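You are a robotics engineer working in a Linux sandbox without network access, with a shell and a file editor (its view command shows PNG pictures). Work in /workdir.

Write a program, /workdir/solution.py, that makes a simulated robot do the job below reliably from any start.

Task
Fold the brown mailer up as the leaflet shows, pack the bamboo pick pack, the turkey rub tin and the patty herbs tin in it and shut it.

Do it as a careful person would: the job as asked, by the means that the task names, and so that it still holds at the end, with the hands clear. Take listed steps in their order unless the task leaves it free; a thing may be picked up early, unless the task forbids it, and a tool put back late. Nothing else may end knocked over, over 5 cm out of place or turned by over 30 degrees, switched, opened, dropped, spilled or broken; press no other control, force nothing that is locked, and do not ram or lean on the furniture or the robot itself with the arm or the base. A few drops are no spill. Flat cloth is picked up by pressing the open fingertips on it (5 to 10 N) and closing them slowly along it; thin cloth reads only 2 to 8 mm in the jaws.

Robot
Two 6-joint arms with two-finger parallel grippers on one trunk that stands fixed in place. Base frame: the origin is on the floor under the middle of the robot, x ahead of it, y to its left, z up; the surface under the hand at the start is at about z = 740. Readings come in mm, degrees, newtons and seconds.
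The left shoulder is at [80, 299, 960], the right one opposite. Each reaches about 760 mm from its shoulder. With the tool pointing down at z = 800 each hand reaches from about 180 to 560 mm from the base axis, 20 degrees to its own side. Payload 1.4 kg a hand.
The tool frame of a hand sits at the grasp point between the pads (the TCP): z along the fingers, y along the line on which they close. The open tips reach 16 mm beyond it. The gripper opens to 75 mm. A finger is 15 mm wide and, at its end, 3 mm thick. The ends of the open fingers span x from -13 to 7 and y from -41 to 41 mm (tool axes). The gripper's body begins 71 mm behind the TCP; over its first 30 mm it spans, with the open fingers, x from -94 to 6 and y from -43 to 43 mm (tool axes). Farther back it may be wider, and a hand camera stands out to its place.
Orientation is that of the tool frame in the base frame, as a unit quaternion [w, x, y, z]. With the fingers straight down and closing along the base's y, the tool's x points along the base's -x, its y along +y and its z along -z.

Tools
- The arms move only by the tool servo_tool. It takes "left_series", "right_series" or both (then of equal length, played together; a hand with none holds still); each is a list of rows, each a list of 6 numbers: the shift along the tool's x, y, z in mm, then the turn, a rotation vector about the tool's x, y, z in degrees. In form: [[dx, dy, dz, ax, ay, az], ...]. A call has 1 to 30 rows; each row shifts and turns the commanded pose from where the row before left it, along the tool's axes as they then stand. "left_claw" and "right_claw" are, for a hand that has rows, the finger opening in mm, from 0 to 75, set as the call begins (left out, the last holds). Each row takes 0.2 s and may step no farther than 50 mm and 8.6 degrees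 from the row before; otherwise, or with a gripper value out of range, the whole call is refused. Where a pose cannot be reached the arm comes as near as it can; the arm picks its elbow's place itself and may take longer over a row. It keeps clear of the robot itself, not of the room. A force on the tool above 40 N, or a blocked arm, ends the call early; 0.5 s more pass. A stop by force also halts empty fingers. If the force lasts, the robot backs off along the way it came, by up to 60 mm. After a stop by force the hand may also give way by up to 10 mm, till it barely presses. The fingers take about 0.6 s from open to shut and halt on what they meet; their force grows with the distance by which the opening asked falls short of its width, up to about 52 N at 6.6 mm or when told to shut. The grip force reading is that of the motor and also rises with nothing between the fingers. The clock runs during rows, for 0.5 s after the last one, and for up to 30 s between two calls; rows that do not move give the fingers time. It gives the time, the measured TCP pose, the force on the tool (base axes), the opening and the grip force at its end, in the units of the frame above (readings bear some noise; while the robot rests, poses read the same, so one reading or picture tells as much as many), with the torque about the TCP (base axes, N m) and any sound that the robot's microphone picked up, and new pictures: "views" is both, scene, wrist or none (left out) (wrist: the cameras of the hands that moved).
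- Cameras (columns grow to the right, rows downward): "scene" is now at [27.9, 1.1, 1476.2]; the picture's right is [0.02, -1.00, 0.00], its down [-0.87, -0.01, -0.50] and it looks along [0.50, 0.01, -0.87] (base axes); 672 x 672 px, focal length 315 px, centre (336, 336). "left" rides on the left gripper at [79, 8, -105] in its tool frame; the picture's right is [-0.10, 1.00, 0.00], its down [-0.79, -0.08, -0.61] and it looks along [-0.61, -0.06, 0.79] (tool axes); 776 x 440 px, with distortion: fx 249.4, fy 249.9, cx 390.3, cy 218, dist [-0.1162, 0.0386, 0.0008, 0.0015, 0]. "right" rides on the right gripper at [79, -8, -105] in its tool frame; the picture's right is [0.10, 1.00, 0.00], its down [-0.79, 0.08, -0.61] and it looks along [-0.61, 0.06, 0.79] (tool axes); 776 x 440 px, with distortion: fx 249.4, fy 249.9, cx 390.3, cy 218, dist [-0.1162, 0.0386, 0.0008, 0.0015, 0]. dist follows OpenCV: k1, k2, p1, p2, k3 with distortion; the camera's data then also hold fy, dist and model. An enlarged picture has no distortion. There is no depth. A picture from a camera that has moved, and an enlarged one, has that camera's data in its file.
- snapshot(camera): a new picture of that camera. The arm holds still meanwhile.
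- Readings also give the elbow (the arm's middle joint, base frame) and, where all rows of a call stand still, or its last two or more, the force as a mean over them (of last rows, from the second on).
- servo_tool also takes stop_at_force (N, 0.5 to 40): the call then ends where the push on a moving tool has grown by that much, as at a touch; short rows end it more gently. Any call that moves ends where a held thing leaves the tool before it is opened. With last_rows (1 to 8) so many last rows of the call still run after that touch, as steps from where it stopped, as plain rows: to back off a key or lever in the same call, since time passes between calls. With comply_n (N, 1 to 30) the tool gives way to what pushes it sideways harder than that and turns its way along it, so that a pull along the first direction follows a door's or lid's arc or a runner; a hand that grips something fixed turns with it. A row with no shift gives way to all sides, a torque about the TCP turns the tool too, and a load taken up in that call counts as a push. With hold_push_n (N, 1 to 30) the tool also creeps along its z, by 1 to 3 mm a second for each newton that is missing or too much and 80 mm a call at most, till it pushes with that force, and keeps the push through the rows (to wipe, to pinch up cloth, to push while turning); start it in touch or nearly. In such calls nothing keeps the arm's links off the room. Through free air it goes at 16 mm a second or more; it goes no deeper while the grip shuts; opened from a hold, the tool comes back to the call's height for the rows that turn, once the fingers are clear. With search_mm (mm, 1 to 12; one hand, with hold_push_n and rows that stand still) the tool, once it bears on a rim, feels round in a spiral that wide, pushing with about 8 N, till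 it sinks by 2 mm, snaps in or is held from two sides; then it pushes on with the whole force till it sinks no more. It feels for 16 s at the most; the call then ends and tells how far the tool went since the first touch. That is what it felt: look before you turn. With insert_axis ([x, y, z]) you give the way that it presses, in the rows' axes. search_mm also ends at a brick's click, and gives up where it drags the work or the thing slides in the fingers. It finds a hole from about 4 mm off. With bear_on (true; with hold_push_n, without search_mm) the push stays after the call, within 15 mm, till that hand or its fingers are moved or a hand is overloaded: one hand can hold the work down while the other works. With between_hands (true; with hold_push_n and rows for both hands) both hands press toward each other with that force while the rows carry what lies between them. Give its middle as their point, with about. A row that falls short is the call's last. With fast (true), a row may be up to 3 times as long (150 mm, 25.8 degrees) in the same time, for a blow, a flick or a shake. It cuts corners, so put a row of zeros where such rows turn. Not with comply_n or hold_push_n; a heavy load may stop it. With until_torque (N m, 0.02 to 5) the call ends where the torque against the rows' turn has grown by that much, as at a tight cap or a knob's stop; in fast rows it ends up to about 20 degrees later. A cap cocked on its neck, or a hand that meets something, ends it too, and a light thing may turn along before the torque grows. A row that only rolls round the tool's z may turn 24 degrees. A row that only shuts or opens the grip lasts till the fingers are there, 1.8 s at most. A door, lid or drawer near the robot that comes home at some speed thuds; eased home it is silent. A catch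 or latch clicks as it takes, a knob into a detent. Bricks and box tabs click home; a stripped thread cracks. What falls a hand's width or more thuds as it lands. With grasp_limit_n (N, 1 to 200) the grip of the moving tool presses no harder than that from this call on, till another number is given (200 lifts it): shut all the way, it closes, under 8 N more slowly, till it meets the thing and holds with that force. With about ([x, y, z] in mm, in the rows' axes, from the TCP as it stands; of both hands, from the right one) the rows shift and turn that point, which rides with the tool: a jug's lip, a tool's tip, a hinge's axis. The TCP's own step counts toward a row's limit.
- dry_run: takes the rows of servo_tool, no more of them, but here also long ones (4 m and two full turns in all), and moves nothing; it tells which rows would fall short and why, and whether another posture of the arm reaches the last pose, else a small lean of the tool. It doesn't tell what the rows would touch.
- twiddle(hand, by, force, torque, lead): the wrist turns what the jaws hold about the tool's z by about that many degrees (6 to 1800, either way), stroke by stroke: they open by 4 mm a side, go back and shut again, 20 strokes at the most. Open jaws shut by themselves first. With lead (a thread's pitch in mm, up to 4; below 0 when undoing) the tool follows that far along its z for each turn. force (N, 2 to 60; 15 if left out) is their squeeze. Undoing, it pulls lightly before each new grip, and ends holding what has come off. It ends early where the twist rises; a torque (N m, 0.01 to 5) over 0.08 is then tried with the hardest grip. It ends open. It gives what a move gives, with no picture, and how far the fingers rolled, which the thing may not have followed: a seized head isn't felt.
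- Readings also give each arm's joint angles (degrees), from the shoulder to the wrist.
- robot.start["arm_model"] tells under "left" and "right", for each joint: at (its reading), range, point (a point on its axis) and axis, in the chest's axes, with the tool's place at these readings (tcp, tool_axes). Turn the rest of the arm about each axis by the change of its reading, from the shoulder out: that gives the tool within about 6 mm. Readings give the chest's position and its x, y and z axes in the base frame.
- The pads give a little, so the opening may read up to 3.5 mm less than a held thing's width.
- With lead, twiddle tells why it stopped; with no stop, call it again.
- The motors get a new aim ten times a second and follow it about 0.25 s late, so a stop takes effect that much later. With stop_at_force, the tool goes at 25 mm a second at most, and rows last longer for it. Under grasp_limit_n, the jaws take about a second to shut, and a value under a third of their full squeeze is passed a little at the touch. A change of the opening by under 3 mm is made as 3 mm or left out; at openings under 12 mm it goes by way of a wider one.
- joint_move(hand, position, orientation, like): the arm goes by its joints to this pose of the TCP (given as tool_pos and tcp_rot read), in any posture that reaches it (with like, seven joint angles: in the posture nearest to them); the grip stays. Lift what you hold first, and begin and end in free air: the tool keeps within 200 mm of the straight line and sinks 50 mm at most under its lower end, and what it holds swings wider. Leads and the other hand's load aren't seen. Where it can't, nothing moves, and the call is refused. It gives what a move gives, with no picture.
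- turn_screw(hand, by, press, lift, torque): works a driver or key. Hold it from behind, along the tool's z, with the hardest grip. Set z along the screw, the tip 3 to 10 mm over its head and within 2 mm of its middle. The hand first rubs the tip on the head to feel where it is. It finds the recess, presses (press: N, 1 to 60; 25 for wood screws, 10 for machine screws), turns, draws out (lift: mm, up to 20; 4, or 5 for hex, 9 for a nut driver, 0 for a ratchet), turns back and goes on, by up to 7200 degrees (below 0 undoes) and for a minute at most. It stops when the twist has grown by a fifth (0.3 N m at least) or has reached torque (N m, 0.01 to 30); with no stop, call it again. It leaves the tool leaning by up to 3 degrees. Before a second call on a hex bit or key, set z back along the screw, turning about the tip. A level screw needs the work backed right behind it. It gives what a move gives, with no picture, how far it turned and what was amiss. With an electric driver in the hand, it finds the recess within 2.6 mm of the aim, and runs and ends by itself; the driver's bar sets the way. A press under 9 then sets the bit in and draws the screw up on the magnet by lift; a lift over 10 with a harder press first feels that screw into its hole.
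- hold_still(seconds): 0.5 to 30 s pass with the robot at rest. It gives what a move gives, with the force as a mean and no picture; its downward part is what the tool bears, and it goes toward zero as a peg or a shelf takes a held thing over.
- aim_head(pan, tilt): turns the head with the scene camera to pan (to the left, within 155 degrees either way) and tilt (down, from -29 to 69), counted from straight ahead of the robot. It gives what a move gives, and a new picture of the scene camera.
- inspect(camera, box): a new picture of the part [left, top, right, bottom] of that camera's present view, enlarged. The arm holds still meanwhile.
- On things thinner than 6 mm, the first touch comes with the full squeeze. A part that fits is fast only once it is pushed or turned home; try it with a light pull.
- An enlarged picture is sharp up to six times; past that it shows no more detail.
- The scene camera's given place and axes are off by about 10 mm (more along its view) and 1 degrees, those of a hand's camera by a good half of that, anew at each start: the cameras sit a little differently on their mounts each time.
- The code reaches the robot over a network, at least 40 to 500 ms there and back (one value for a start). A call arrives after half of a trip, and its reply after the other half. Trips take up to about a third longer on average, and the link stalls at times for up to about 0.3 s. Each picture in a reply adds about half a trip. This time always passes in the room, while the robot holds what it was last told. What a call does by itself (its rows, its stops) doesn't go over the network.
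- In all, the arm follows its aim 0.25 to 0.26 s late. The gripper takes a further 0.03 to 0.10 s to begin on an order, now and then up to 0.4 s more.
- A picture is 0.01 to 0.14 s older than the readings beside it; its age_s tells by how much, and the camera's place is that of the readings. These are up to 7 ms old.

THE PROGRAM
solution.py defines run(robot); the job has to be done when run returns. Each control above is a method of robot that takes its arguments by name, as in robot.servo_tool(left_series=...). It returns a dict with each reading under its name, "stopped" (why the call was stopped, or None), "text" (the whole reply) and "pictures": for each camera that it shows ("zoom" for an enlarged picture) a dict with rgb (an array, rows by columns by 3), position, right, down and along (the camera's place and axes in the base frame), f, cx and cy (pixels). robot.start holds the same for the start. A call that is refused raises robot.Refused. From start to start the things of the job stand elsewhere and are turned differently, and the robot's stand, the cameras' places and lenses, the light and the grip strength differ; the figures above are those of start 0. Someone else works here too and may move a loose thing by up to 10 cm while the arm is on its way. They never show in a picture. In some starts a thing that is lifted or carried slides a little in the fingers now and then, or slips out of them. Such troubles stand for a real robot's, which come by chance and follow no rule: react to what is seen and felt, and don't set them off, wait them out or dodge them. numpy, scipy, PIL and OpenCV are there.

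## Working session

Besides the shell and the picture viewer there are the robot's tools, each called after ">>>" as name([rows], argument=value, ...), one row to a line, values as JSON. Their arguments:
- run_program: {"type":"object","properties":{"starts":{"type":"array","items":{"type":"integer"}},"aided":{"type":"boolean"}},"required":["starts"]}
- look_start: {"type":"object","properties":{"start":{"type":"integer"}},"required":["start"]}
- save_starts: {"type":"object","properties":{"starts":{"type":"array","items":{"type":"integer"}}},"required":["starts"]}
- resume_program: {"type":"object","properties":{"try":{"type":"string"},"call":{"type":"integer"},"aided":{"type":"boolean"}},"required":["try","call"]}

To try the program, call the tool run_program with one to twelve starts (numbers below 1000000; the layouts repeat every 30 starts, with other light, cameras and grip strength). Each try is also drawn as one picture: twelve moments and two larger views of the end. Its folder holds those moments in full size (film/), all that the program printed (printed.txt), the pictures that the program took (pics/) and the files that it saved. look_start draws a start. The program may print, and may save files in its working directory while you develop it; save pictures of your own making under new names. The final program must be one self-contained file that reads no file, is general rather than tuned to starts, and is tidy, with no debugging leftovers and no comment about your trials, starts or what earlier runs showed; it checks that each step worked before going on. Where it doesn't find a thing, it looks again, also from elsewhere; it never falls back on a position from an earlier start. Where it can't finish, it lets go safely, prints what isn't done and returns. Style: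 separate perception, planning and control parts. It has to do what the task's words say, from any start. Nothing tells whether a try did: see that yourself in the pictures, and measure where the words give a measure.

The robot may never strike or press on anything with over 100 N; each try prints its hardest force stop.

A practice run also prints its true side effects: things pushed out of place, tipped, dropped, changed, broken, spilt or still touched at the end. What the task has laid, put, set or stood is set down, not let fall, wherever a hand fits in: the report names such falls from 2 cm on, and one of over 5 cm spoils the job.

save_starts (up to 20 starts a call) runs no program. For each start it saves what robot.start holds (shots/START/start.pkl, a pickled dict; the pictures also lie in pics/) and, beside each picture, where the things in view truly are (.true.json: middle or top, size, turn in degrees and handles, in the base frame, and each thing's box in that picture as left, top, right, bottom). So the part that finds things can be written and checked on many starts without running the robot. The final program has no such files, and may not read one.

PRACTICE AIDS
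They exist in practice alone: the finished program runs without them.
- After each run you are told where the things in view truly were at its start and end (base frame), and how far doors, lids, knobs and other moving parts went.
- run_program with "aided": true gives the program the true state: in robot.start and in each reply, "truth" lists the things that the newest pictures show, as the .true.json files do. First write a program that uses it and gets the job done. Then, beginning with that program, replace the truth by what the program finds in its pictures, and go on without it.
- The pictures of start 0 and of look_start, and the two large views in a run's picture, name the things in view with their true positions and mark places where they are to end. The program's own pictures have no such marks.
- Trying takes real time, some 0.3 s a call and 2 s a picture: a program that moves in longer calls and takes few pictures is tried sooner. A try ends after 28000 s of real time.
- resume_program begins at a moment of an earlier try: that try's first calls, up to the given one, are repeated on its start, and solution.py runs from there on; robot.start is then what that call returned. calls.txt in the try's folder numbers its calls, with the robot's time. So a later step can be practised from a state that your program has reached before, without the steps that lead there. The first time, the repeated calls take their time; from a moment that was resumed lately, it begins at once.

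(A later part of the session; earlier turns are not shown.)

```bash
cd /workdir; cat solution.py; cat dev/steps.py
```

```text
import sys; sys.path.insert(0,'/workdir/dev')
from steps import *
@quiet
def run(robot):
    job=load(robot,54,'ready')
    raise_side(job,'right'); close_side(job,'right'); save(job,'side1')
    hand_over(job); job.park('left'); heel(job); save(job,'heeled2')
    raise_side(job,'left'); close_side(job,'left'); save(job,'side2')
    g,job.holder=job.holder,None; job.work(g,wall_grip(job.mailer.folded({'front':88}),g)); T=job.rig.tool(g); job.work(g,T,claw=30,wait=2); job.work(g,backed_off(T,75),speed=150); job.stand_by(g); job.look(); save(job,'box')
from harness import *
def back_wall(job):
    rig=job.rig; h='left'; m=job.mailer; out=m.direction('floor',-1,0,0); W=lambda *a,**k:wing_grip(m,*a,depth=30,**k)
    path=[(15,42,12),(30,40,2),(45,35,-10),(60,28,-20),(75,20,-28),(90,10,-33),(102,3,-36)]
    job.work(h,*[W(*p,push=2.2) for p in path],W(111,0,-36,push=0.7,weight=3.5),speed=90); job.mailer=m.folded({'back':114,'wing-':0}); job.note('114',h)
    job.stop_holding(); rig.line('right',shifted(rig.tool('right'),-230*out+[0,0,30]),speed=200)
    m=m.moved(on_table(415,-80,-79)); job.work(h,W(118,-3,-36,weight=4.2),W(138,-13,-36,weight=3.3),speed=80); job.mailer=m.folded({'back':136,'wing-':-8,'lid':7}); job.look()
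    m=job.mailer; b0=m.angles['back']; H=WingHold(m,rig.tool(h))
    rig.swing({'right':backed_off(back_press(m,b0,gap=15).tool,50)}); job.work('right',back_press(m,b0,gap=15),back_press(m,b0,gap=0),speed=90); job.note('touch','right')
    F=min(28,rig.strongest('right',DOWN,TIP)); log('F',rig.strongest('right',DOWN,TIP))
    steps=[(142,8,3,-10,2),(148,15,0,-12,1),(153,F,-4,-12,0)]
    rig.follow({'right':[back_press(m,b,f) for b,f,_,_,_ in steps],'left':[H.aim(m,b,l,w,g) for b,_,l,w,g in steps]},speed=60,wait=15); job.note('155','right'); job.note('155','left'); truth(job)
    rig.follow({'right':[back_press(m,153,F)],'left':[H.aim(m,153,-34,-6,push=-3)]},speed=60); job.note('lid','right'); job.note('lid','left'); job.look()
    rig.follow({'right':[back_press(m,148,3),back_press(m,132,gap=15)],'left':[H.aim(m,148,-22,-6,1),H.aim(m,132,-10,-4,1.5)]},speed=90)
    rig.line('right',backed_off(rig.goal['right'].tool,70),speed=200); job.stand_by('right')
    job.work(h,H.aim(m,112,-10,0,1),H.aim(m,98,-10,4,.5)); truth(job); save(job,'over')
    m=m.moved(on_table(430,-20,-63))
    job.work(h,H.aim(m,75,-10,10,1),H.aim(m,50,-10,18,1.5),speed=80); job.mailer=m.folded({'back':73,'lid':-10}).rocked(22); job.look()
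def front_wall(job):
    rig=job.rig; h='right'; job.gripped='front'
    p=job.mailer.place; tilt=np.degrees(np.arcsin(-p[2,1])); log('tilt',tilt)
    flat=job.mailer.rocked(-tilt); G=lambda t,a,w=0:wall_grip(flat.rocked(t).folded({'front':a-t}),h,w)
    rig.swing({h:backed_off(G(tilt,40).tool,60)},claws={h:72}); job.work(h,G(tilt,40),speed=80); job.note('at',h); truth(job)
    job.work(h,G(tilt,40),claw=0,wait=4); job.note('grip',h); truth(job)
    if not MOCK and not 1<rig.opening(h)<4: raise Trouble('front grip')
    T=rig.tool('left'); job.work('left',T,claw=30,wait=2); job.work('left',shifted(T,job.mailer.direction('wing-',-50,0,0)),speed=150); job.park('left')
    flat=flat.moved(on_table(420,0,-81)); job.work(h,G(tilt,40))
    job.work(h,G(tilt/2,50,2),G(0,58,3.5),G(0,80,3.5),G(0,100,3.5),G(0,80,10),speed=70); job.note('80',h)
    job.mailer=flat.folded({'front':80,'wing-':10}); job.holder=h; job.look()
def carry_to(job,place,front,weight=10):
    g,job.holder=job.holder,None
    job.work(g,wall_grip(job.mailer,g,2)); job.mailer=job.mailer.moved(place).folded({'front':front})
    job.work(g,wall_grip(job.mailer,g,2),wall_grip(job.mailer,g,weight),speed=60); job.holder=g; job.look()
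def hand_over(job):
    rig=job.rig; g=job.holder; h=other(g); job.gripped='front'
    G=wall_grip(job.mailer,h)
    rig.swing({h:shifted(backed_off(G.tool,70),[0,0,10])},claws={h:45}); job.work(h,G,speed=90); rig.settle(h,within=2); job.note('at',h)
    job.work(h,G,claw=0,grasp_limit_n=200,wait=3); job.note('grip',h,rig.reply[h+'_finger_force'])
    job.holder=None; rig.follow({h:[wall_grip(job.mailer,h,5)],g:[Aim(rig.goal[g].tool)]}); job.holder=h
    T=rig.tool(g); job.work(g,T,claw=35,wait=2); job.work(g,backed_off(T,75),speed=150); job.stand_by(g)
def ears(job,h):
    for wall in ('front','back'):
        job.sweep(ear_sweep(job.mailer.folded({'back':max(job.mailer.angles['back'],76)}),h,wall),155,82); job.look()
def heel(job,a=45):
    g,job.holder=job.holder,None; home=on_table(420,0,-90)
    m=job.mailer.folded({'front':80}); job.work(g,wall_grip(m,g))
    m=m.moved(on_table(415,outward(g)*40,-90-outward(g)*5)); S=SIDES[side_of(other(g))]
    job.work(g,heeling(m,g,0,0),*[heeling(m,g,v,2.6*min(v/15,1)) for v in np.linspace(0,a,5)[1:]],speed=100); job.note('heeled',g); truth(job)
    job.mailer=m.folded({'outer'+S:17,'front':91}).moved(home)
    job.work(g,*[heeling(m,g,v,1.5*max(v-20,0)/25) for v in np.linspace(a,0,5)[1:]],wall_grip(job.mailer.folded({'front':80}),g,2),wall_grip(job.mailer,g,10),speed=100)
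    job.holder=g; job.look()
def repush(job,h,a=92):
    rig=job.rig; S=SIDES[side_of(h)]; m=job.mailer; b=m.angles['back']; G=ear_grip(m,h); job.gripped='back_ear'+S
    rig.swing({h:backed_off(G.tool,70)},claws={h:40}); job.work(h,G,speed=90); job.work(h,G,claw=0,grasp_limit_n=20,wait=4); job.note('ear',h); truth(job)
    st=lambda v:m.folded({'back':v,'back_ear'+S:88})
    job.work(h,ear_grip(st((a+b)/2),h,1),ear_grip(st(a),h,4),speed=60); job.note('up',h); truth(job)
    job.work(h,ear_grip(st(a),h,2),claw=30,grasp_limit_n=200,wait=3); job.work(h,ear_grip(st(a),h)); job.work(h,backed_off(rig.goal[h].tool,70),speed=150); job.mailer=st(86); job.stand_by(h); job.look(); job.gripped='front'
def raise_side(job,h):
    rig=job.rig; S=SIDES[side_of(h)]
    a=job.mailer.angles['outer'+S]
    if a<8: raise Trouble('heel')
    r=Roll(job.mailer,h)
    rig.swing({h:backed_off(r.raising(a,gap=30).tool,30)},claws={h:0}); job.work(h,r.raising(a,gap=25),r.raising(a,gap=3),speed=90)
    job.work(h,*[r.raising(v,1.8*min((v-a)/20,1)) for v in np.linspace(a,90,7)[1:]],speed=80); job.note('raised',h); truth(job)
def close_side(job,h):
    rig=job.rig; r=Roll(job.mailer,h); S=SIDES[side_of(h)]
    job.work(h,r.rolling(45),claw=75,wait=2); job.note('45',h); truth(job)
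    job.work(h,*[r.rolling(v) for v in (60,75,90,105,120,130)],speed=60); job.note('130',h); truth(job)
    job.work(h,r.straddling(30,3),claw=40,speed=60,wait=2); job.note('40',h); truth(job)
    job.work(h,r.straddling(24,2),claw=25,speed=30,wait=1); job.note('25',h); truth(job)
    job.work(h,r.straddling(30,-1),claw=0,speed=20,wait=5); job.note('pinch',h,rig.reply[h+'_finger_force']); truth(job)
    job.work(h,r.straddling(28,0),claw=0,grasp_limit_n=5,wait=3); job.note('light',h,rig.reply[h+'_finger_force']); truth(job)
    for z,f in ((22,9),(16,14)):
        job.work(h,r.straddling(z,f),wait=3); job.note('press',h,[k for k in rig.reply if 'left' not in k and 'right' not in k]); truth(job)
        if 'click' in rig.reply['text']: break
    job.work(h,r.straddling(22),claw=35,grasp_limit_n=200,wait=3); job.mailer=job.mailer.folded({k+S:90 for k in ('outer','rim','inner','front_ear','back_ear')}); truth(job)
    job.work(h,backed_off(r.straddling(22).tool,20),r.straddling(95),speed=150); job.stand_by(h); job.look()
```

>>> resume_program(try="054_start14", call=192, aided=true)

```text
start 14: the program ran to its end; ended at 414 s after 47 calls; force stops 0; side effects: none; picture: runs/056_start14/film.png
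truly, at the start (base frame, mm): brown mailer middle [439.0, 76.0, 741.0], turned -91.0 degrees; bamboo pick pack middle [556.0, -266.0, 749.0], turned -41.0 degrees; brown mailer inside top [443.0, 76.0, 743.0], turned -91.0 degrees; turkey rub tin middle [604.0, 272.0, 750.0], turned 77.0 degrees; patty herbs tin middle [692.0, 356.0, 750.0], turned 65.0 degrees; brown mailer right front ear middle [350.0, -42.0, 741.0], turned to -0.0 degrees (shut 90.0, open 0.0); brown mailer left inner wall middle [444.0, 275.0, 741.0], turned to 0.0 degrees (shut 90.0, open 0.0); brown mailer left front ear middle [356.0, 198.0, 741.0], turned to -0.0 degrees (shut 90.0, open 0.0); brown mailer left wall top middle [443.0, 241.0, 741.0], turned to 0.0 degrees (shut 90.0, open 0.0); brown mailer right inner wall middle [434.0, -123.0, 741.0], turned to 0.0 degrees (shut 90.0, open 0.0); brown mailer right wall top middle [435.0, -89.0, 741.0], turned to 0.0 degrees (shut 90.0, open 0.0); brown mailer left outer wall middle [443.0, 206.0, 741.0], turned to -0.0 degrees (shut 90.0, open 0.0); brown mailer right outer wall middle [436.0, -54.0, 741.0], turned to -0.0 degrees (shut 90.0, open 0.0); brown mailer front wall middle [352.0, 78.0, 741.0], turned to -0.0 degrees (shut 90.0, open 0.0); brown mailer left back ear middle [529.0, 194.0, 741.0], turned to 0.0 degrees (shut 90.0, open 0.0); brown mailer right back ear middle [523.0, -46.0, 741.0], turned to 0.0 degrees (shut 90.0, open 0.0)
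truly, at the end (base frame, mm): brown mailer middle [435.0, 1.0, 741.0], turned -91.0 degrees; bamboo pick pack middle [624.0, -244.0, 749.0], turned -102.0 degrees; brown mailer inside top [439.0, 1.0, 743.0], turned -91.0 degrees; turkey rub tin middle [538.0, 261.0, 750.0], turned 79.0 degrees; patty herbs tin middle [692.0, 356.0, 750.0], turned 65.0 degrees; brown mailer right lid wing middle [504.0, -111.0, 858.0], turned to 0.0 degrees (shut 90.0, open 0.0); brown mailer right wall top middle [433.0, -94.0, 805.0], turned to 80.2 degrees (shut 90.0, open 0.0); brown mailer left lid wing middle [507.0, 110.0, 858.0], turned to 2.2 degrees (shut 90.0, open 0.0); brown mailer left wall top middle [437.0, 96.0, 805.0], turned to 80.1 degrees (shut 90.0, open 0.0); brown mailer right outer wall middle [433.0, -98.0, 773.0], turned to 89.6 degrees (shut 90.0, open 0.0); brown mailer right front ear middle [402.0, -94.0, 771.0], turned to 89.5 degrees (shut 90.0, open 0.0); brown mailer left outer wall middle [438.0, 99.0, 773.0], turned to 89.6 degrees (shut 90.0, open 0.0); brown mailer left front ear middle [406.0, 97.0, 771.0], turned to 89.5 degrees (shut 90.0, open 0.0); brown mailer right inner wall middle [433.0, -90.0, 775.0], turned to 99.1 degrees (shut 90.0, open 0.0); brown mailer right back ear middle [465.0, -95.0, 772.0], turned to 89.5 degrees (shut 90.0, open 0.0); brown mailer left inner wall middle [437.0, 92.0, 775.0], turned to 99.2 degrees (shut 90.0, open 0.0)
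truly, parts that move: brown mailer right front ear turns from 90 (shut) to 0 (open) degrees: -0 at the start, -0 to 90 on the way, 89.5 at the end; brown mailer left inner wall turns from 90 (shut) to 0 (open) degrees: 0 at the start, 0 to 110 on the way, 99.2 at the end; brown mailer left front ear turns from 90 (shut) to 0 (open) degrees: -0 at the start, -0 to 90 on the way, 89.5 at the end; brown mailer left wall top turns from 90 (shut) to 0 (open) degrees: 0 at the start, 0 to 98 on the way, 80.1 at the end; brown mailer right inner wall turns from 90 (shut) to 0 (open) degrees: 0 at the start, 0 to 107 on the way, 99.1 at the end; brown mailer right wall top turns from 90 (shut) to 0 (open) degrees: 0 at the start, 0 to 97.9 on the way, 80.2 at the end; brown mailer left outer wall turns from 90 (shut) to 0 (open) degrees: -0 at the start, -0 to 90.4 on the way, 89.6 at the end; brown mailer right outer wall turns from 90 (shut) to 0 (open) degrees: -0 at the start, -0 to 90.4 on the way, 89.6 at the end
```

```bash
cd /workdir; cat src/00_head.py src/10_geometry.py src/20_mailer.py src/22_arm.py
```

```text
"""Folds a roll-end mailer from its flat blank, packs three things into it and shuts it.

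Lengths are in mm, angles in degrees, forces in N.  Poses are 4 x 4 matrices.
"""
import cv2
import numpy as np
from scipy.ndimage import map_coordinates
from scipy.spatial.transform import Rotation

TABLE_Z = 740.0
HANDS = ("left", "right")


class Trouble(Exception):
    """A step did not work and can't be repaired where it was noticed."""


# ======================================================================================
# Geometry
# ======================================================================================

def unit(v):
    v = np.asarray(v, float)
    return v / np.linalg.norm(v)


def cos(degrees):
    return np.cos(np.radians(degrees))


def sin(degrees):
    return np.sin(np.radians(degrees))


def wrap(degrees):
    return (degrees + 180.0) % 360.0 - 180.0


def turn(vector):
    """Rotation matrix of a rotation vector in degrees."""
    return cv2.Rodrigues(np.radians(np.asarray(vector, float)))[0]


def turn_vector(matrix):
    return np.degrees(Rotation.from_matrix(matrix[:3, :3]).as_rotvec())


def rot_x(angle):
    return turn([angle, 0, 0])


def rot_y(angle):
    return turn([0, angle, 0])


def rot_z(angle):
    return turn([0, 0, angle])


def pose(position=(0, 0, 0), rotation=np.eye(3)):
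    matrix = np.eye(4)
    matrix[:3, :3] = rotation
    matrix[:3, 3] = position
    return matrix


def twist(six):
    return pose(six[:3], turn(six[3:]))


def about(point, rotation):
    """The pose that turns things about a point."""
    return pose(point - rotation @ point, rotation)


def inverse(matrix):
    return pose(-matrix[:3, :3].T @ matrix[:3, 3], matrix[:3, :3].T)


def carry(matrix, points):
    return np.asarray(points, float) @ matrix[:3, :3].T + matrix[:3, 3]


def shifted(matrix, shift):
    return pose(matrix[:3, 3] + shift, matrix[:3, :3])


def difference(a, b):
    """Shift and turn (base axes) that lead from pose b to pose a."""
    return np.r_[a[:3, 3] - b[:3, 3], turn_vector(a[:3, :3] @ b[:3, :3].T)]


def blend(a, b, share):
    step = difference(b, a) * share
    return pose(a[:3, 3] + step[:3], turn(step[3:]) @ a[:3, :3])


def yaw_of(matrix):
    return np.degrees(np.arctan2(matrix[1, 0], matrix[0, 0]))


def on_table(x, y, yaw):
    return pose([x, y, TABLE_Z], rot_z(yaw))


def minimise(misses, values, rounds, outliers=None, nudge=1e-3):
    """Gauss-Newton on a vector of misses; the first `outliers` of them count less once they pass 1."""
    values = np.array(values, float)
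    for _ in range(rounds):
        miss = misses(values)
        slopes = np.stack([(misses(values + nudge * axis) - miss) / nudge for axis in np.eye(len(values))], 1)
        weight = np.ones(len(miss))
        if outliers:
            weight[:outliers] = 1 / (1 + miss[:outliers] ** 2)
        weighted = slopes.T * weight
        values -= np.linalg.solve(weighted @ slopes + 1e-9 * np.eye(len(values)), weighted @ miss)
    return values


# ======================================================================================
# Models: the mailer
#
# Mailer frame: origin under the middle of its floor, x to its right, y to its lid, z up.
# Panels are named by kind, with "+" or "-" for the side of x on which they lie.
# ======================================================================================

CARD = 3.0
HALF_DEPTH = 56.4
HALF_LENGTH = 98.2
WALL = 63.0
EAR_X = 95.0
WING_X = 87.0
LID = 109.5


class Panel:
    """A flat piece of the blank.  Its outline runs anticlockwise; cut edges are the free ones."""

    def __init__(self, parent, pivot, axis, outline, joined):
        self.parent = parent
        self.pivot = np.array([*pivot, CARD / 2])
        self.axis = np.array([*axis, 0.0])
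        self.outline = np.array(outline, float)
        self.joined = set(joined)

    def mirrored(self, flip_x):
        """The same panel on the other side of the y axis (flip_x) or of the x axis."""
        flip = np.array([-1, 1] if flip_x else [1, -1])
        count = len(self.outline)
        return Panel(self.parent, self.pivot[:2] * flip, -self.axis[:2] * flip, (self.outline * flip)[::-1],
                     [(count - 2 - edge) % count for edge in self.joined])


def _both_halves(half):
    return half + [(-x, y) for x, y in half[::-1]]


def _build_panels():
    notch = [(4, -109.2), (8.5, -112.5), (11, -119.4)]
    corner = [(83, 264), (81.3, 272.6), (76.4, 280), (69, 284.8), (60.5, 286.5)]
    panels = {
        "floor": Panel(None, (0, 0), (1, 0), _both_halves([(98.2, -56.4), (98.2, 56.4)]), range(4)),
        "front": Panel("floor", (0, -56.4), (-1, 0), _both_halves(notch + [(96, -119.4), (96, -56.4)]), [3, 4, 5]),
        "back": Panel("floor", (0, 56.4), (1, 0), _both_halves([(96, 56.4), (96, 119.5)]), range(4)),
        "lid": Panel("back", (0, 119.5), (1, 0), _both_halves([(88.3, 119.5), (88.3, 229)]), range(4)),
        "tuck": Panel("lid", (0, 229), (1, 0), _both_halves([(83, 229)] + corner), [11]),
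    }
    back_ear = Panel("back", (95, 0), (0, -1),
                     [(95, 59.3), (144.5, 59.3), (148.3, 63), (148.3, 101), (123, 115.3), (95, 117.4)], [5])
    front_ear = back_ear.mirrored(flip_x=False)
    front_ear.parent = "front"
    right_side = {
        "back_ear": back_ear,
        "front_ear": front_ear,
        "outer": Panel("floor", (98.2, 0), (0, -1), [(98.2, -58), (162.2, -58), (162.2, 58), (98.2, 58)], [1, 3]),
        "rim": Panel("outer+", (161.2, 0), (0, -1), [(161.2, -53.6), (168, -53.6), (168, 53.6), (161.2, 53.6)], [1, 3]),
        "inner": Panel("rim+", (168, 0), (0, -1), [(168, -53.6), (230.2, -51.3), (230.2, 51.3), (168, 53.6)], [3]),
        "wing": Panel("lid", (87, 0), (0, -1),
                      [(87, 122), (97, 123.3), (110, 129.8), (122, 140.5), (133, 154.2), (141.8, 168), (141.8, 203.8),
                       (87, 223.3)], [7]),
    }
    for name, panel in right_side.items():
        panels[name + "+"] = panel
        panels[name + "-"] = panel.mirrored(flip_x=True)
        panels[name + "-"].parent = panel.parent.replace("+", "-")
    return panels


PANELS = _build_panels()
SIDES = {1: "+", -1: "-"}


class Mailer:
    """Where the mailer is and how far each crease is folded."""

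    def __init__(self, place, angles=None):
        self.place = place
        self.angles = {name: 0.0 for name in PANELS if name != "floor"}
        self.angles.update(angles or {})

    def folded(self, angles):
        return Mailer(self.place, {**self.angles, **angles})

    def moved(self, place):
        return Mailer(place, self.angles)

    def frame(self, name):
        """The pose that takes a panel's points from the flat blank to the base frame."""
        panel = PANELS[name]
        if panel.parent is None:
            return self.place
        return self.frame(panel.parent) @ about(panel.pivot, turn(panel.axis * self.angles[name]))

    def point(self, name, *flat):
        return carry(self.frame(name), flat)

    def direction(self, name, *flat):
        return self.frame(name)[:3, :3] @ np.array(flat, float)

    def rocked(self, tilt):
        """The mailer rocked back over its back crease, so that its front is in the air."""
        return self.moved(self.place @ about(PANELS["back"].pivot, rot_x(-tilt)))

    def heeled(self, side, tilt):
        """The mailer heeled over to a side, whose outer wall stays flat on the table."""
        outer = "outer" + SIDES[side]
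        return self.moved(self.place @ about(PANELS[outer].pivot, rot_y(side * tilt))).folded({outer: tilt})


# ======================================================================================
# Models: the arms
# ======================================================================================

JOINTS = [0, 1, 3, 4, 5, 6]
TIP = np.array([0.0, 0.0, 16.0])
POINTING_DOWN = np.diag([-1.0, 1.0, -1.0])
JOINT_STIFFNESS = np.array([80.0, 80.0, 80.0, 10.0, 10.0, 10.0])
FRICTION_LEAD = np.array([0.12, 0.26, 0.17, 0.11, 0.15, 0.14])


def read_pose(reply, hand):
    w, x, y, z = reply[hand + "_tcp_rot"]
    return pose(reply[hand + "_tool_pos"], Rotation.from_quat([x, y, z, w]).as_matrix())


def read_joints(reply, hand):
    return np.array(reply[hand + "_joint angles"], float)[JOINTS]


class ArmModel:
    """Kinematics of one arm: as its motors read it, and as it truly stands.

    The true pose adds joint offsets, sag under the arm's weight and a shift of its foot.
    These, with the seat of the hand camera, are the `errors` that the calibration finds.
    """

    SPREAD = np.r_[[2, 2.5, 2.5, 5, 3, 3], [0.15, 0.25, 1.0, 1.0], [3, 3, 3, 0.5, 0.5, 0.5], [5, 5, 5, 0.6, 0.6, 0.6]]

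    def __init__(self, description, chest, camera_seat):
        self.zero = np.array(description["at"], float)[JOINTS]
        self.limits = np.array(description["range"], float)[JOINTS]
        self.points = np.array(description["point"], float)[JOINTS] + chest
        self.axes = np.array([unit(description["axis"][joint]) for joint in JOINTS])
        self.tool = pose(np.array(description["tcp"]) + chest,
                         Rotation.from_matrix(np.array(description["tool_axes"]).T).as_matrix())
        self.camera_seat = camera_seat
        self.errors = np.zeros(len(self.SPREAD))

    def chain(self, joints):
        """Tool pose, and a point and the axis of each joint, at these readings."""
        rotation, shift = np.eye(3), np.zeros(3)
        points, axes = np.empty((6, 3)), np.empty((6, 3))
        for i in range(6):
            points[i], axes[i] = rotation @ self.points[i] + shift, rotation @ self.axes[i]
            rotation = rotation @ turn(self.axes[i] * (joints[i] - self.zero[i]))
            shift = points[i] - rotation @ self.points[i]
        return pose(shift, rotation) @ self.tool, points, axes

    def as_read(self, joints):
        return self.chain(joints)[0]

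    def jacobian(self, joints, point=(0, 0, 0)):
        tool, points, axes = self.chain(joints)
        return np.vstack([np.cross(axes, carry(tool, point) - points).T, axes.T])

    def weight_torques(self, joints):
        """Torques (N m) of the arm's own weight on joints 2 to 5."""
        tool, points, axes = self.chain(joints)
        centres = np.array([(points[1] + points[2]) / 2, (points[2] + points[3]) / 2, points[4], points[5],
                            carry(tool, [-35, 0, -95])])
        weights = np.array([1.3, 1.0, 0.45, 0.4, 0.7]) * 9.81e-3
        arms = [weights[i - 1:] @ (centres[i - 1:] - points[i]) for i in range(1, 5)]
        return np.array([axis[1] * arm[0] - axis[0] * arm[1] for axis, arm in zip(axes[1:5], arms)])

    def truly(self, joints, errors=None, torques=None):
        errors = self.errors if errors is None else errors
        bent = joints + errors[:6]
        bent[1:5] += errors[6:10] * (self.weight_torques(joints) if torques is None else torques)
        foot = pose(errors[10:13]) @ about(self.points[0], turn(errors[13:16]))
        return foot @ self.as_read(bent)

    def seat(self, errors=None):
        """Pose of the hand camera in the tool frame."""
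        return self.camera_seat @ twist((self.errors if errors is None else errors)[16:22])

    def solve(self, goal, joints, forward=None):
        """Joint readings near `joints` that bring the tool to the goal, or None."""
        forward = forward or self.truly
        joints = np.array(joints, float)
        scale = np.array([1, 1, 1, 200, 200, 200.0])
        for _ in range(40):
            miss = difference(goal, forward(joints))
            miss = np.r_[miss[:3], np.radians(miss[3:])] * scale
            if np.linalg.norm(miss) < 0.05:
                return joints
            jacobian = self.jacobian(joints) * scale[:, None]
            step = np.degrees(np.linalg.solve(jacobian.T @ jacobian + 25 * np.eye(6), jacobian.T @ miss))
            joints += step * min(1.0, 20 / np.abs(step).max())
        return None

    def margin(self, joints):
        """How far the joint nearest to its limit is from it."""
        return min((joints - self.limits[:, 0]).min(), (self.limits[:, 1] - joints).min())

    def yield_to(self, joints, force, point):
        """How far the soft joints' aim must lead them for a point of the tool to push with this force."""
        return np.degrees(self.jacobian(joints, point)[:3].T @ np.asarray(force, float) / 1000 / JOINT_STIFFNESS)
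```

```bash
cd /workdir; cat src/40_plan.py src/50_control.py src/60_job.py; cat dev/harness.py
```

```text
# ======================================================================================
# Planning: hand poses
# ======================================================================================

class Aim:
    """A true tool pose to go to, and the force with which a point of the tool is to push there."""

    def __init__(self, tool, force=(0, 0, 0), point=TIP):
        self.tool, self.force, self.point = tool, np.array(force, float), np.array(point, float)


def hand_turn(heading, lean, roll=0.0):
    """Fingers leaning from straight down toward a heading.  At roll 0 the camera trails, at 90 it is on their right."""
    return rot_z(heading) @ rot_y(-lean) @ rot_z(roll) @ POINTING_DOWN


def tool_at(place, rotation, point=TIP):
    """The tool pose that puts a point of the tool at this place."""
    return pose(np.asarray(place, float) - rotation @ np.asarray(point, float), rotation)


def outward(hand):
    return 1 if hand == "left" else -1


def parked(hand):
    return tool_at([270, outward(hand) * 400, 950], hand_turn(0, 0))


def calibration_poses(hand, place):
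    """Varied poses from which the hand camera sees much of the blank."""
    side = outward(hand)
    middle = carry(place, [0, 40, 0])
    middle[0] = np.clip(middle[0], 400, 480)
    settings = [(-30, 70, 110, 20, 10, 10), (-20, 60, 80, 45, 40, -60), (40, -20, 100, 45, 20, 50),
                (0, 100, 80, 80, 35, 85), (-60, -30, 90, 20, 25, -75), (50, 40, 120, 10, 35, 0),
                (-10, -50, 80, 60, 10, -20)]
    return [tool_at(middle + [dx, side * dy, height], hand_turn(-side * heading, lean, side * roll))
            for dx, dy, height, heading, lean, roll in settings]


def side_of(hand):
    """The side of the mailer's x on which a hand works."""
    return -outward(hand)


def attitude(mailer, hand, inward, back, spin):
    """Fingers leaning toward the mailer's middle and toward its back.  Spin 0: camera outward, 90: to the front."""
    side = side_of(hand)
    return (rot_z(yaw_of(mailer.place)) @ rot_y(side * inward) @ rot_x(back) @ rot_z(90 + side * (90 - spin))
            @ POINTING_DOWN)


def beside(mailer, hand):
    """Where a hand waits between two jobs on its side of the mailer."""
    return tool_at(mailer.point("floor", side_of(hand) * 265, -30, 135), attitude(mailer, hand, 25, 12, 45))


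def backed_off(tool, distance):
    return shifted(tool, -distance * tool[:3, 2])


def leading_corner(rotation, opening, direction):
    """The point of the fingertips that comes first in a direction (tool frame)."""
    corners = np.array([[x, side * (opening / 2 + 3), TIP[2]] for x in (-7, 6) for side in (-1, 1)])
    lead = corners @ rotation.T @ unit(direction)
    weights = np.exp(lead - lead.max())
    return weights @ corners / weights.sum()


def touch(place, rotation, direction, force=(0, 0, 0), opening=0):
    """The fingertips touching a place as they come along a direction."""
    corner = leading_corner(rotation, opening, direction)
    return Aim(tool_at(place, rotation, corner), force, corner)


def grip(mailer, panel, spot, heading, face, force=(0, 0, 0)):
    """The fingertips on both faces of a panel, pointing along a heading of the flat blank; tool y is its z * face."""
    z, y = mailer.direction(panel, cos(heading), sin(heading), 0), mailer.direction(panel, 0, 0, face)
    return Aim(tool_at(mailer.point(panel, *spot, CARD / 2), np.c_[np.cross(y, z), y, z]), force)


def between(table, key):
    """A row of a table, interpolated at a value of its first column."""
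    table = np.array(table, float)
    return [np.interp(key, table[:, 0], column) for column in table.T[1:]]


# ======================================================================================
# Planning: the folds
# ======================================================================================

DOWN = np.array([0.0, 0.0, -1.0])


class Pry:
    """Lifting a flap that lies flat, by the friction of one open finger on its cut edge."""

    OPENING = 30.0

    def __init__(self, mailer, hand, crease, panel, edge, back):
        self.mailer, self.crease, self.panel = mailer, crease, panel
        self.side = side_of(hand)
        self.edge = np.array([self.side * edge[0], edge[1], 1.0])
        self.radius = edge[0] - abs(PANELS[crease].pivot[0])
        self.rotation = attitude(mailer, hand, 14, back, 90)
        self.corner = np.array([6.0 if back > 3 else 0.0, -self.side * self.OPENING / 2, TIP[2] + 1])

    def aim(self, angle, offset, press=0.0, lift=0.0):
        """The finger at an offset (inward, backward, up) from the edge, pressing on it and lifting it."""
        state = self.mailer.folded({self.crease: angle})
        place = state.point(self.panel, *(self.edge + np.array(offset) * [-self.side, 1, 1]))
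        return Aim(tool_at(place, self.rotation, self.corner),
                   state.direction(self.panel, -self.side * press, 0, lift), self.corner)

    def offset_of(self, tool, angle=0.0):
        frame = self.mailer.folded({self.crease: angle}).frame(self.panel)
        return (carry(inverse(frame) @ tool, self.corner) - self.edge) * [-self.side, 1, 1]


def wing_grip(mailer, back, wing, heading, push=0.0, weight=0.0, lid=None, depth=26):
    """The left hand on the left wing, with the back wall at an angle."""
    state = mailer.folded({"back": back, "lid": np.clip(back / 4, 0, 5) if lid is None else lid, "wing-": wing})
    return grip(state, "wing-", (depth - 141.8, 182), heading, -1, state.direction("lid", 0, 0, push) + weight * DOWN)


class WingHold:
    """The left hand's grip on the left wing as it was seen, and the aims that put the mailer into other states."""

    def __init__(self, mailer, tool):
        self.seat = inverse(mailer.frame("wing-")) @ tool

    def aim(self, mailer, back, lid, wing, weight=0.0, push=0.0):
        state = mailer.folded({"back": back, "lid": lid, "wing-": wing})
        return Aim(state.frame("wing-") @ self.seat, state.direction("lid", 0, 0, push) + weight * DOWN)


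def back_press(mailer, back, force=0.0, gap=0.0):
    """The right hand's shut fingers on the outside of the back wall, which already leans over the floor."""
    state = mailer.folded({"back": back})
    normal = state.direction("back", 0, 0, 1)
    return touch(state.point("back", 62, 110, -gap), attitude(mailer, "right", 14, -2, 30), normal,
                 force * unit(normal + 2 * DOWN))


def wall_grip(mailer, hand, weight=0.0):
    """A hand on its own half of the front wall, leaning out of the other hand's way.  It bears on the crease."""
    side = side_of(hand)
    tool = grip(mailer, "front", (side * 54, -93), 90 + side * 30, -side).tool
    return Aim(tool, weight * DOWN, carry(inverse(tool), mailer.point("floor", side * 45, -HALF_DEPTH, 0)))


def heeling(mailer, hand, tilt, weight):
    """The hand on the front wall heels the mailer over and so folds the far side's crease against the table."""
    side = side_of(other(hand))
    state = mailer.heeled(side, tilt)
    tool = wall_grip(state, hand).tool
    return Aim(tool, weight * DOWN, carry(inverse(tool), state.point("outer" + SIDES[side], side * 155, 0, 0)))


class Sweep:
    """Folding a panel with the shut fingers on its outer face.

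    `leanings` holds the hand's attitude for a few angles of the crease, `torques` what the crease takes (N mm).
    """

    def __init__(self, mailer, hand, crease, spot, leanings, torques, weight=0.0):
        self.mailer, self.hand, self.crease, self.weight = mailer, hand, crease, weight
        self.spot = np.array([side_of(hand) * spot[0], spot[1]])
        self.leanings, self.torques = leanings, torques
        self.start = mailer.angles[crease]
        panel = PANELS[crease]
        self.radius = np.linalg.norm(np.cross(panel.axis, [*self.spot, CARD / 2] - panel.pivot))

    def aim(self, angle, force=0.0, gap=0.0):
        state = self.mailer.folded({self.crease: angle})
        normal = state.direction(self.crease, 0, 0, 1)
        rotation = attitude(self.mailer, self.hand, *between(self.leanings, angle))
        return touch(state.point(self.crease, *self.spot, -gap), rotation, normal,
                     force * normal + min(force, self.weight) * DOWN)

    def force(self, angle):
        """A crease that has been folded before gives easily up to the angle of that fold."""
        share = np.clip((angle - self.start) / (11 + 0.8 * max(self.start, 0)), 0, 1)
        return share * between(self.torques, angle)[0] / self.radius

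    def lag(self, angle, tool):
        """By how many degrees the fingers are short of an angle."""
        aim, normal = self.aim(angle), self.mailer.folded({self.crease: angle}).direction(self.crease, 0, 0, 1)
        return np.degrees((carry(aim.tool, aim.point) - carry(tool, aim.point)) @ normal / self.radius)


def front_sweep(mailer):
    return Sweep(mailer, "right", "front", (45, -109), [(50, 28, 38, -15), (100, 33, 20, -10), (150, 35, 5, 0)],
                 [(132, 280), (145, 420)])


def ear_sweep(mailer, hand, wall):
    if wall == "front":
        spot, leanings = (139, -79), [(-15, 15, 36, 0), (45, 33, 25, 45), (100, 40, 12, 80), (170, 28, 0, 90)]
    else:
        spot, leanings = (139, 74), [(15, 54, -8, 100), (40, 54, 0, 100), (60, 54, 16, 95), (80, 46, 24, 60),
                                     (100, 38, 22, 20), (120, 32, 16, -10), (160, 28, 22, -10)]
    return Sweep(mailer, hand, f"{wall}_ear{SIDES[side_of(hand)]}", spot, leanings, [(0, 90)], 1.0 * (wall == 'back'))


def ear_grip(mailer, hand, force=0.0):
    """The fingers on both faces of a back ear, by which the back wall is pulled upright."""
    side = side_of(hand)
    ear = "back_ear" + SIDES[side]
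    tool = grip(mailer, ear, (side * 127, 92), -90 - side * 38, side).tool
    return Aim(tool, force * unit(mailer.direction("back", 0, -1, 1)))


class Roll:
    """Raising a side wall, rolling its inner wall over the ears, and pinching the two together."""

    OPENING = 75.0
    REACH = 22.0

    def __init__(self, mailer, hand):
        self.mailer, self.hand, self.side = mailer, hand, side_of(hand)
        self.outer, self.rim, self.inner = (kind + SIDES[self.side] for kind in ("outer", "rim", "inner"))
        self.far_finger = np.array([0.0, self.side * (self.OPENING / 2 + 1.5), TIP[2]])

    def state(self, raised, rolled=0.0):
        rim = min(0.7 * rolled, 90)
        return self.mailer.folded({self.outer: raised, self.rim: rim, self.inner: rolled - rim})

    def raising(self, angle, force=0.0, gap=0.0):
        """The shut fingers under the end of the inner wall."""
        state, slope = self.state(angle), max(angle, 62.0)
        along = self.mailer.direction("floor", self.side * cos(slope), 0, sin(slope))
        normal = self.mailer.direction("floor", -self.side * sin(slope), 0, cos(slope))
        place = state.point(self.inner, self.side * 230.2, 0, 0) - self.REACH * along - gap * normal
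        push = state.direction(self.inner, -self.side * np.tan(np.radians(max(slope - angle - 20, 0))), 0, 1)
        return touch(place, attitude(self.mailer, self.hand, *between([(45, 40, 10), (90, 25, 22)], angle), 90), normal,
                     force * push)

    def rolling(self, angle):
        """The far one of the open fingers on the inner wall.  It drags toward the wall's end, so that the rim folds."""
        state, lever = self.state(90, angle), between([(45, 26), (130, 42)], angle)[0]
        rotation = attitude(self.mailer, self.hand, *between([(45, 10), (90, 0)], angle), 28, 90)
        return Aim(tool_at(state.point(self.inner, self.side * (168 + lever), 0, -1), rotation, self.far_finger),
                   125 / lever * state.direction(self.inner, self.side * 0.6, 0, 1), self.far_finger)

    def straddling(self, height, force=0.0, out=0.0):
        """The fingers on both sides of the double wall."""
        self.state(90, 150)
        place = self.mailer.point("floor", self.side * (95 + out), 0, height)
        return Aim(tool_at(place, attitude(self.mailer, self.hand, 0, 28, 90)), force * DOWN)


# ======================================================================================
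# Control
# ======================================================================================

class Rig:
    """The robot: moves the hands to true poses and takes pictures."""

    def __init__(self, robot):
        self.robot = robot
        self.reply = start = robot.start
        self.arms, self.sent, self.goal, self.joints, self.trim, self.leads = {}, {}, {}, {}, {}, {}
        for hand in HANDS:
            seat = inverse(read_pose(start, hand)) @ camera_pose(start["pictures"][hand])
            self.arms[hand] = ArmModel(start["arm_model"][hand], np.array(start["chest position"]), seat)
            self._start_from_reading(hand)
        self.scene_seat = np.eye(4)

    # -- readings --

    def read_joints(self, hand):
        arm, rounded = self.arms[hand], read_joints(self.reply, hand)
        exact = arm.solve(read_pose(self.reply, hand), rounded, arm.as_read)
        return rounded if exact is None else exact

    def tool(self, hand):
        return self.arms[hand].truly(self.read_joints(hand))

    def point(self, hand, point=TIP):
        return carry(self.tool(hand), point)

    def opening(self, hand):
        return self.reply[hand + "_grip_width"]

    def force(self, hand):
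        return np.array(self.reply[hand + "_ft_force"])

    def push(self, hand, point=TIP):
        """The force with which a point of the tool pushes, from how far the soft joints trail their aims."""
        joints = self.read_joints(hand)
        per_newton = np.stack([self.arms[hand].yield_to(joints, axis, point) for axis in np.eye(3)], 1)
        return np.linalg.lstsq(per_newton, self.leads[hand][0] - joints, rcond=None)[0]

    def strongest(self, hand, direction, point, lag=95.0):
        """The force in a direction up to which the hand doesn't trail its aim so far as to count as blocked."""
        arm, joints = self.arms[hand], self.joints[hand]
        step = difference(arm.as_read(joints + arm.yield_to(joints, 10 * direction, point)), arm.as_read(joints))
        return 10 * lag / np.linalg.norm(step[:3])

    def view(self, camera, box=None):
        if box is None:
            picture = self.robot.snapshot(camera=camera)["pictures"][camera]
        else:
            picture = self.robot.inspect(camera=camera, box=[int(value) for value in box])["pictures"]["zoom"]
        return self.view_of(picture, camera)

    def view_of(self, picture, camera):
        if camera == "scene":
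            return View(picture, camera_pose(picture) @ self.scene_seat, camera)
        return View(picture, self.tool(camera) @ self.arms[camera].seat(), camera, self.read_joints(camera))

    # -- moves --

    def _start_from_reading(self, hand):
        self.sent[hand] = read_pose(self.reply, hand)
        self.joints[hand] = self.read_joints(hand)
        self.goal[hand] = Aim(self.tool(hand))
        self.trim[hand] = np.zeros(6)
< truncated lines 321-363 >
...True

    def _joint_aim(self, hand, joints, aim):
        return joints + self.arms[hand].yield_to(joints, aim.force, aim.point) + self.trim[hand]

    def _row_count(self, hand, a, b, speed):
        step = difference(b.tool, a.tool)
        travel = np.linalg.norm(carry(b.tool, b.point) - carry(a.tool, b.point)) + 3 * np.linalg.norm(b.force - a.force)
        return int(np.ceil(max(travel / (0.2 * speed), np.linalg.norm(step[:3]) / 40, np.linalg.norm(step[3:]) / 7, 1)))

    def follow(self, paths, speed=120, claws=None, wait=0, **options):
        """Moves hands along straight lines through their aims; several hands pass theirs at the same time."""
        paths = {hand: [aim if isinstance(aim, Aim) else Aim(aim) for aim in path] for hand, path in paths.items()}
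        series = {hand: [] for hand in paths}
        last = {hand: self.goal[hand] for hand in paths}
        joints = {hand: self.joints[hand] for hand in paths}
        for index in range(max(len(path) for path in paths.values())):
            ends = {hand: path[min(index, len(path) - 1)] for hand, path in paths.items()}
            count = max(self._row_count(hand, last[hand], ends[hand], speed) for hand in paths)
            for hand, end in ends.items():
                centre = pose(end.point)
                for share in np.arange(1, count + 1) / count:
                    tool = blend(last[hand].tool @ centre, end.tool @ centre, share) @ inverse(centre)
                    joints[hand] = self.arms[hand].solve(tool, joints[hand])
                    if joints[hand] is None or self.arms[hand].margin(joints[hand]) < 0:
                        raise Trouble(f"the {hand} hand can't reach {np.round(tool[:3, 3])}")
                    force = last[hand].force + share * (end.force - last[hand].force)
                    series[hand].append(self._joint_aim(hand, joints[hand], Aim(tool, force, end.point)))
            last = ends
        self.goal.update(last)
        self.joints.update(joints)
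        return self._play({hand: rows + rows[-1:] * wait for hand, rows in series.items()}, claws, **options)

    def line(self, hand, *aims, claw=None, **options):
        return self.follow({hand: aims}, claws=None if claw is None else {hand: claw}, **options)

    def swing(self, goals, claws=None):
        """Moves hands through free air by their joints."""
        series = {}
        for hand, goal in goals.items():
            arm, start = self.arms[hand], self.joints[hand]
            end = arm.solve(goal, ready_joints(hand))
            if end is None or arm.margin(end) < 0:
                raise Trouble(f"the {hand} hand can't reach {np.round(goal[:3, 3])}")
            probes = [arm.as_read(start + share * (end - start)) for share in np.linspace(0, 1, 11)]
            steps = np.array([difference(b, a) for a, b in zip(probes, probes[1:])])
            count = int(np.ceil(10 * max(np.linalg.norm(steps[:, :3], axis=1).max() / 40,
                                         np.linalg.norm(steps[:, 3:], axis=1).max() / 7.5, 0.1)))
            series[hand] = [start + share * (end - start) for share in np.arange(1, count + 1) / count]
            self.goal[hand], self.joints[hand], self.trim[hand] = Aim(goal), end, np.zeros(6)
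        return self._play(series, claws)

    def settle(self, *hands, within=1.0, tries=3):
        """Trims away what friction has left between free hands and their goals."""
        for _ in range(tries):
            off = [hand for hand in hands
                   if np.linalg.norm(carry(self.tool(hand), TIP) - carry(self.goal[hand].tool, TIP)) > within]
            if not off:
                return
            for hand in off:
                self.trim[hand] += np.clip(0.7 * (self.joints[hand] - self.read_joints(hand)), -1.5, 1.5)
            self.follow({hand: [self.goal[hand]] for hand in off})


def ready_joints(hand):
    return np.array([20.0, 25.0, 105.0, 30.0, 90.0, 0.0])


# ======================================================================================
# The job
# ======================================================================================

def other(hand):
    return "right" if hand == "left" else "left"


class Job:
    def __init__(self, robot):
        self.rig = Rig(robot)
        self.calibration = Calibration(self.rig.arms)
        self.mailer = None
        self.holder = None

    def park(self, *hands):
        self.rig.swing({hand: parked(hand) for hand in hands})

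    def stand_by(self, hand):
        self.rig.swing({hand: beside(self.mailer, hand)})

    def find_mailer(self):
        place = find_blank(self.rig.view("scene"))
        if place is None:
            raise Trouble("the flat mailer was not found")
        self.mailer = Mailer(place)

    def calibrate(self):
        rig = self.rig
        self.calibration.blank_lies_at(self.mailer.place)
        for hand in HANDS:
            for goal in calibration_poses(hand, self.mailer.place):
                try:
                    rig.swing({hand: goal}, claws={hand: 75})
                except Trouble:
                    continue
                view = rig.view(hand)
                self.calibration.add_fingertips(view, rig.opening(hand))
                sighting = fit_blank(view, self.mailer.place)
                if sighting is not None:
                    self.calibration.add_sighting(view, sighting)
            self.park(hand)
        self.mailer = Mailer(self.calibration.solve())
        rig.models_changed()

    # -- holding the mailer down while the other hand works --

    def hold(self, hand, panel, spot, leaning, force=18.0):
        rig, rotation = self.rig, attitude(self.mailer, hand, *leaning)
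        place = self.mailer.point(panel, side_of(hand) * spot[0], spot[1], CARD)
        above = touch(place, rotation, DOWN)
        rig.swing({hand: shifted(backed_off(above.tool, 70), [0, 0, 15])}, claws={hand: 0})
        rig.line(hand, shifted(above.tool, [0, 0, 15]), shifted(above.tool, [0, 0, -3]), speed=90)
        force = min(force, rig.strongest(hand, DOWN, above.point))
        self.holder = hand
        self.work(hand, Aim(rig.tool(hand), force * DOWN, above.point), speed=90)
        self.note("hold", hand)

    def stop_holding(self):
        hand, self.holder = self.holder, None
        tool = self.rig.tool(hand)
        self.rig.line(hand, tool, shifted(tool, [0, 0, 15]), shifted(backed_off(tool, 70), [0, 0, 15]), speed=150)

    def work(self, hand, *aims, claw=None, **options):
        """Moves a hand through aims, while the holder takes a share of its push."""
        paths = {hand: [aim if isinstance(aim, Aim) else Aim(aim) for aim in aims]}
        if self.holder == other(hand):
            held = self.rig.goal[self.holder]
            paths[self.holder] = [Aim(held.tool, [*(-0.55 * aim.force[:2]), held.force[2]], held.point)
                                  for aim in paths[hand]]
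        if not self.rig.follow(paths, claws=None if claw is None else {hand: claw}, **options):
            raise Trouble(f"the {hand} hand was stopped")

    def pry(self, hand, pry, press, lift, angle):
        rig = self.rig
        rig.swing({hand: backed_off(pry.aim(0, (-9, 0, 15)).tool, 30)}, claws={hand: pry.OPENING})
        self.work(hand, pry.aim(0, (-9, 0, 6)), speed=90)
        rig.settle(hand, within=2)
        self.work(hand, pry.aim(0, (-8, 0, -3)), pry.aim(0, (3, 0, -3)), speed=40)
        rig.trim[hand][:] = 0
        offset = pry.offset_of(rig.tool(hand))
        self.note("touched", hand, offset)
        self.work(hand, pry.aim(0, offset + [0.3 * press, 0, -0.6], press, -3), speed=60)
        offset = pry.offset_of(rig.tool(hand))
        self.note("engaged", hand, offset)
        self.work(hand, *[pry.aim(step, offset, press, lift * min(step / 12, 1))
                          for step in np.linspace(0, angle, 7)[1:]], speed=70)
        self.note("pried", hand, pry.offset_of(rig.tool(hand), angle) - offset)
        self.work(hand, pry.aim(0.7 * angle, offset, 0.6 * press), pry.aim(0.6 * angle, (-15, offset[1], 0)), speed=90)

    def sweep(self, sweep, end, rest):
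        """Folds a crease to `end` and lets it come back to about `rest`."""
        rig, hand, start = self.rig, sweep.hand, sweep.start
        ready = sweep.aim(start, gap=16)
        rig.swing({hand: backed_off(ready.tool, 50)}, claws={hand: 0})
        self.work(hand, ready, sweep.aim(start, gap=2), speed=90)
        angles = np.linspace(start, end, int((end - start) / 12) + 2)[1:]
        self.work(hand, *[sweep.aim(angle, sweep.force(angle)) for angle in angles], speed=80)
        force = sweep.force(end)
        for _ in range(3):
            lag = sweep.lag(end, rig.tool(hand))
            self.note("swept", hand, f"lag {lag:.0f}")
            if lag < 3:
                break
            force += min(lag, 15) * 0.13
            self.work(hand, sweep.aim(end, force), speed=80)
        self.look(hand)
        shares = np.linspace(1, 0, 6)[1:]
        clear = sweep.aim(rest, gap=12)
        self.work(hand, *[sweep.aim(rest + share * (end - rest), 0.6 * share * force) for share in shares], clear,
                  backed_off(clear.tool, 70), speed=120)
        self.mailer = self.mailer.folded({sweep.crease: rest})
        self.stand_by(hand)


import sys, os, time, pickle, glob
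import core
from core import *
np.set_printoptions(precision=1,suppress=True,linewidth=200)
MOCK=False
LOG=open('log.txt','a'); T0=time.time()
def log(*a): print(*a,file=LOG,flush=True)
class Wrap:
    def __init__(s,robot,n=0): s.r=robot; s.n=n; s.start=robot.start; s.Refused=robot.Refused; s.last=robot.start; s.truth={}
    def __getattr__(s,k):
        def f(**kw):
            s.n+=1; r=getattr(s.r,k)(**kw); s.last=r
            for t in r.get('truth') or []: s.truth[t['name']]=t
            sh=[q for q in r if 'out of reach' in q]
            if sh or r.get('stopped'): log('  !!',s.n,k,r.get('stopped'),[(q[:5],str(r[q])[:150]) for q in sh])
            snd=[l for l in r['text'].split('\n') if 'sound' in l or 'click' in l or 'heard' in l]
            if snd: log('  sound',s.n,snd)
            return r
        return f
def truth(job,r=None):
    r=r or job.rig.robot.last; o=''
    for t in r.get('truth') or []:
        n=t['name']
        if n=='brown mailer': o=f"box {t['centre']} {t['yaw']:.0f} tilt {t['tilt']} "+o
        elif 'now' in t: o+=f"{''.join(w[0] for w in n.split()[2:])}={t['now']:.0f} " if abs(t['now'])>.5 else ''
    log('   T',job.rig.robot.n,o)
def status(job,h,tag='',point=TIP):
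    rig=job.rig; I=inverse(job.mailer.place); p=carry(I,carry(rig.tool(h),point)); g=carry(I,carry(rig.goal[h].tool,point))
    log(job.rig.robot.n,tag,h[0],'goal',g,'at',p,'push',I[:3,:3]@rig.push(h,point),'w',rig.opening(h),f"t={rig.reply['time']:.0f} real={time.time()-T0:.0f}")
def zoom(job,half=260,at=(0,40,30)):
    rig=job.rig; v=job.scene0; c=v.pixels(carry(job.mailer.place,at)); d=np.linalg.norm(carry(job.mailer.place,at)-v.camera[:3,3]); k=half*v.focal[0]/d
    w=rig.view('scene',[c[0]-k,c[1]-k,c[0]+k,c[1]+k]); truth(job); return w
def save(job,name):
    rb=job.rig.robot; job.rig.robot=None
    pickle.dump((rb.n,job),open(f'ck_{name}.pkl','wb')); job.rig.robot=rb; log('CHECKPOINT',name,'call',rb.n)
def load(robot,run,name):
    n,job=pickle.load(open(glob.glob(f'/workdir/runs/{run:03d}_*/ck_{name}.pkl')[0],'rb')); job.rig.robot=Wrap(robot,n)
    if not hasattr(job.rig,'leads'): job.rig.leads={h:(job.rig.joints[h],np.zeros(6)) for h in HANDS}
    if not hasattr(job,'holder'): job.holder=None
    return job
NAMES={'front wall':'front','back wall':'back','lid':'lid','tuck flap':'tuck'}
for a,b in (('front ear','front_ear'),('back ear','back_ear'),('outer wall','outer'),('wall top','rim'),('inner wall','inner'),('lid wing','wing')):
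    NAMES['right '+a]=b+'+'; NAMES['left '+a]=b+'-'
PIV={'wing':(87,172.8),'front_ear':(95,-88.8),'back_ear':(95,88.8),'rim':(161.2,0),'outer':(98.2,0),'inner':(168,0),'lid':(0,119.5),'tuck':(0,229),'back':(0,56.4),'front':(0,-56.4)}
def true_mailer(things,old=None):
    """Mailer in the true base frame from a truth list."""
    ang={NAMES[t['name'][13:]]:t['now'] for t in things if 'now' in t}
    m=[t for t in things if t['name']=='brown mailer']
    place=on_table(*m[0]['centre'][:2],m[0]['yaw']) if m else old.place
    ml=Mailer(np.eye(4),{**(old.angles if old else {}),**ang}); src=[];dst=[]
    for t in things:
        n=NAMES.get(t['name'][13:])
        if not n: continue
        k=PANELS[n].parent; ok=True
        while k!='floor': ok&=k in ang; k=PANELS[k].parent
        if ok: p=PIV[n.rstrip('+-')]; src.append(ml.point(n,p[0]*(-1 if n[-1]=='-' else 1),p[1],1.4)); dst.append(t['pivot'])
    if m: src.append((0,0,1.4)); dst.append(m[0]['centre'])
    if len(src)>=3:
        v=minimise(lambda v:np.r_[(carry(place@twist(v),src)-dst).ravel(),v[3:]*.1],np.zeros(6),5); place=place@twist(v)
    if np.degrees(np.arccos(min(place[2,2],1)))<1.2 and place[2,3]<742: place=on_table(*place[:2,3],yaw_of(place))
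    ml.place=place
    return ml,ang
def fmt(a): return ' '.join(f'{k}={v:.0f}' for k,v in a.items() if abs(v)>.7)
def use_truth(job,views=('scene',),quiet=False):
    """Dev only: sets job.mailer from the truth (through the gauge job.gauge)."""
    if MOCK: return
    things={}
    for v in views:
        if v=='scene':
            c=job.scene0.pixels(carry(job.mailer.place,(0,40,60))); k=125
            job.rig.view('scene',[c[0]-k,c[1]-k,c[0]+k,c[1]+k])
        else: job.rig.view(v)
        for t in job.rig.robot.last.get('truth') or []: things[t['name']]=t
    old=Mailer(inverse(job.gauge)@job.mailer.place,job.mailer.angles)
    ml,ang=true_mailer(list(things.values()),old); job.mailer=Mailer(job.gauge@ml.place,ml.angles); m=things.get('brown mailer',{})
    if not quiet: log('   T',job.rig.robot.n,job.mailer.place[:2,3],f'{yaw_of(job.mailer.place):.1f}',f"tilt {m.get('tilt')}" if m.get('tilt') else '',fmt(ang))
def closeup(job,h,c,half=22):
    if MOCK: return
    rig=job.rig; a=rig.arms[h]; p=carry(inverse(a.seat()),c); u=p[:2]/p[2]*249.4+[390,218]
    v=rig.view(h,[u[0]-half*1.4,u[1]-half,u[0]+half*1.4,u[1]+half]); im=v.raw.astype(float); im=np.clip((im/np.percentile(im,97))**.6*240,0,255).astype(np.uint8)
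    cv2.imwrite(f'close_{rig.robot.n:03d}.png',im[...,::-1]); truth(job)
def quiet(f):
    import traceback
    def run(robot):
        try: f(robot)
        except Exception as e:
            log('EXC',[f'{os.path.basename(t.filename)}:{t.lineno}' for t in traceback.extract_tb(e.__traceback__)[1:]],repr(e))
            if MOCK: raise
    return run


def look(job,*views):
    use_truth(job,views or ('scene',))
def note(job,tag,h,*more):
    if not MOCK:
        rig=job.rig; g=rig.goal[h]; I=job.mailer.place[:3,:3].T
        log(' ',rig.robot.n,tag,h[0],'off',I@(rig.point(h,g.point)-carry(g.tool,g.point)),'push',I@rig.push(h,g.point),'w',rig.opening(h),*more,f"t={rig.reply['time']:.0f}")
Job.look=look; Job.note=note
```

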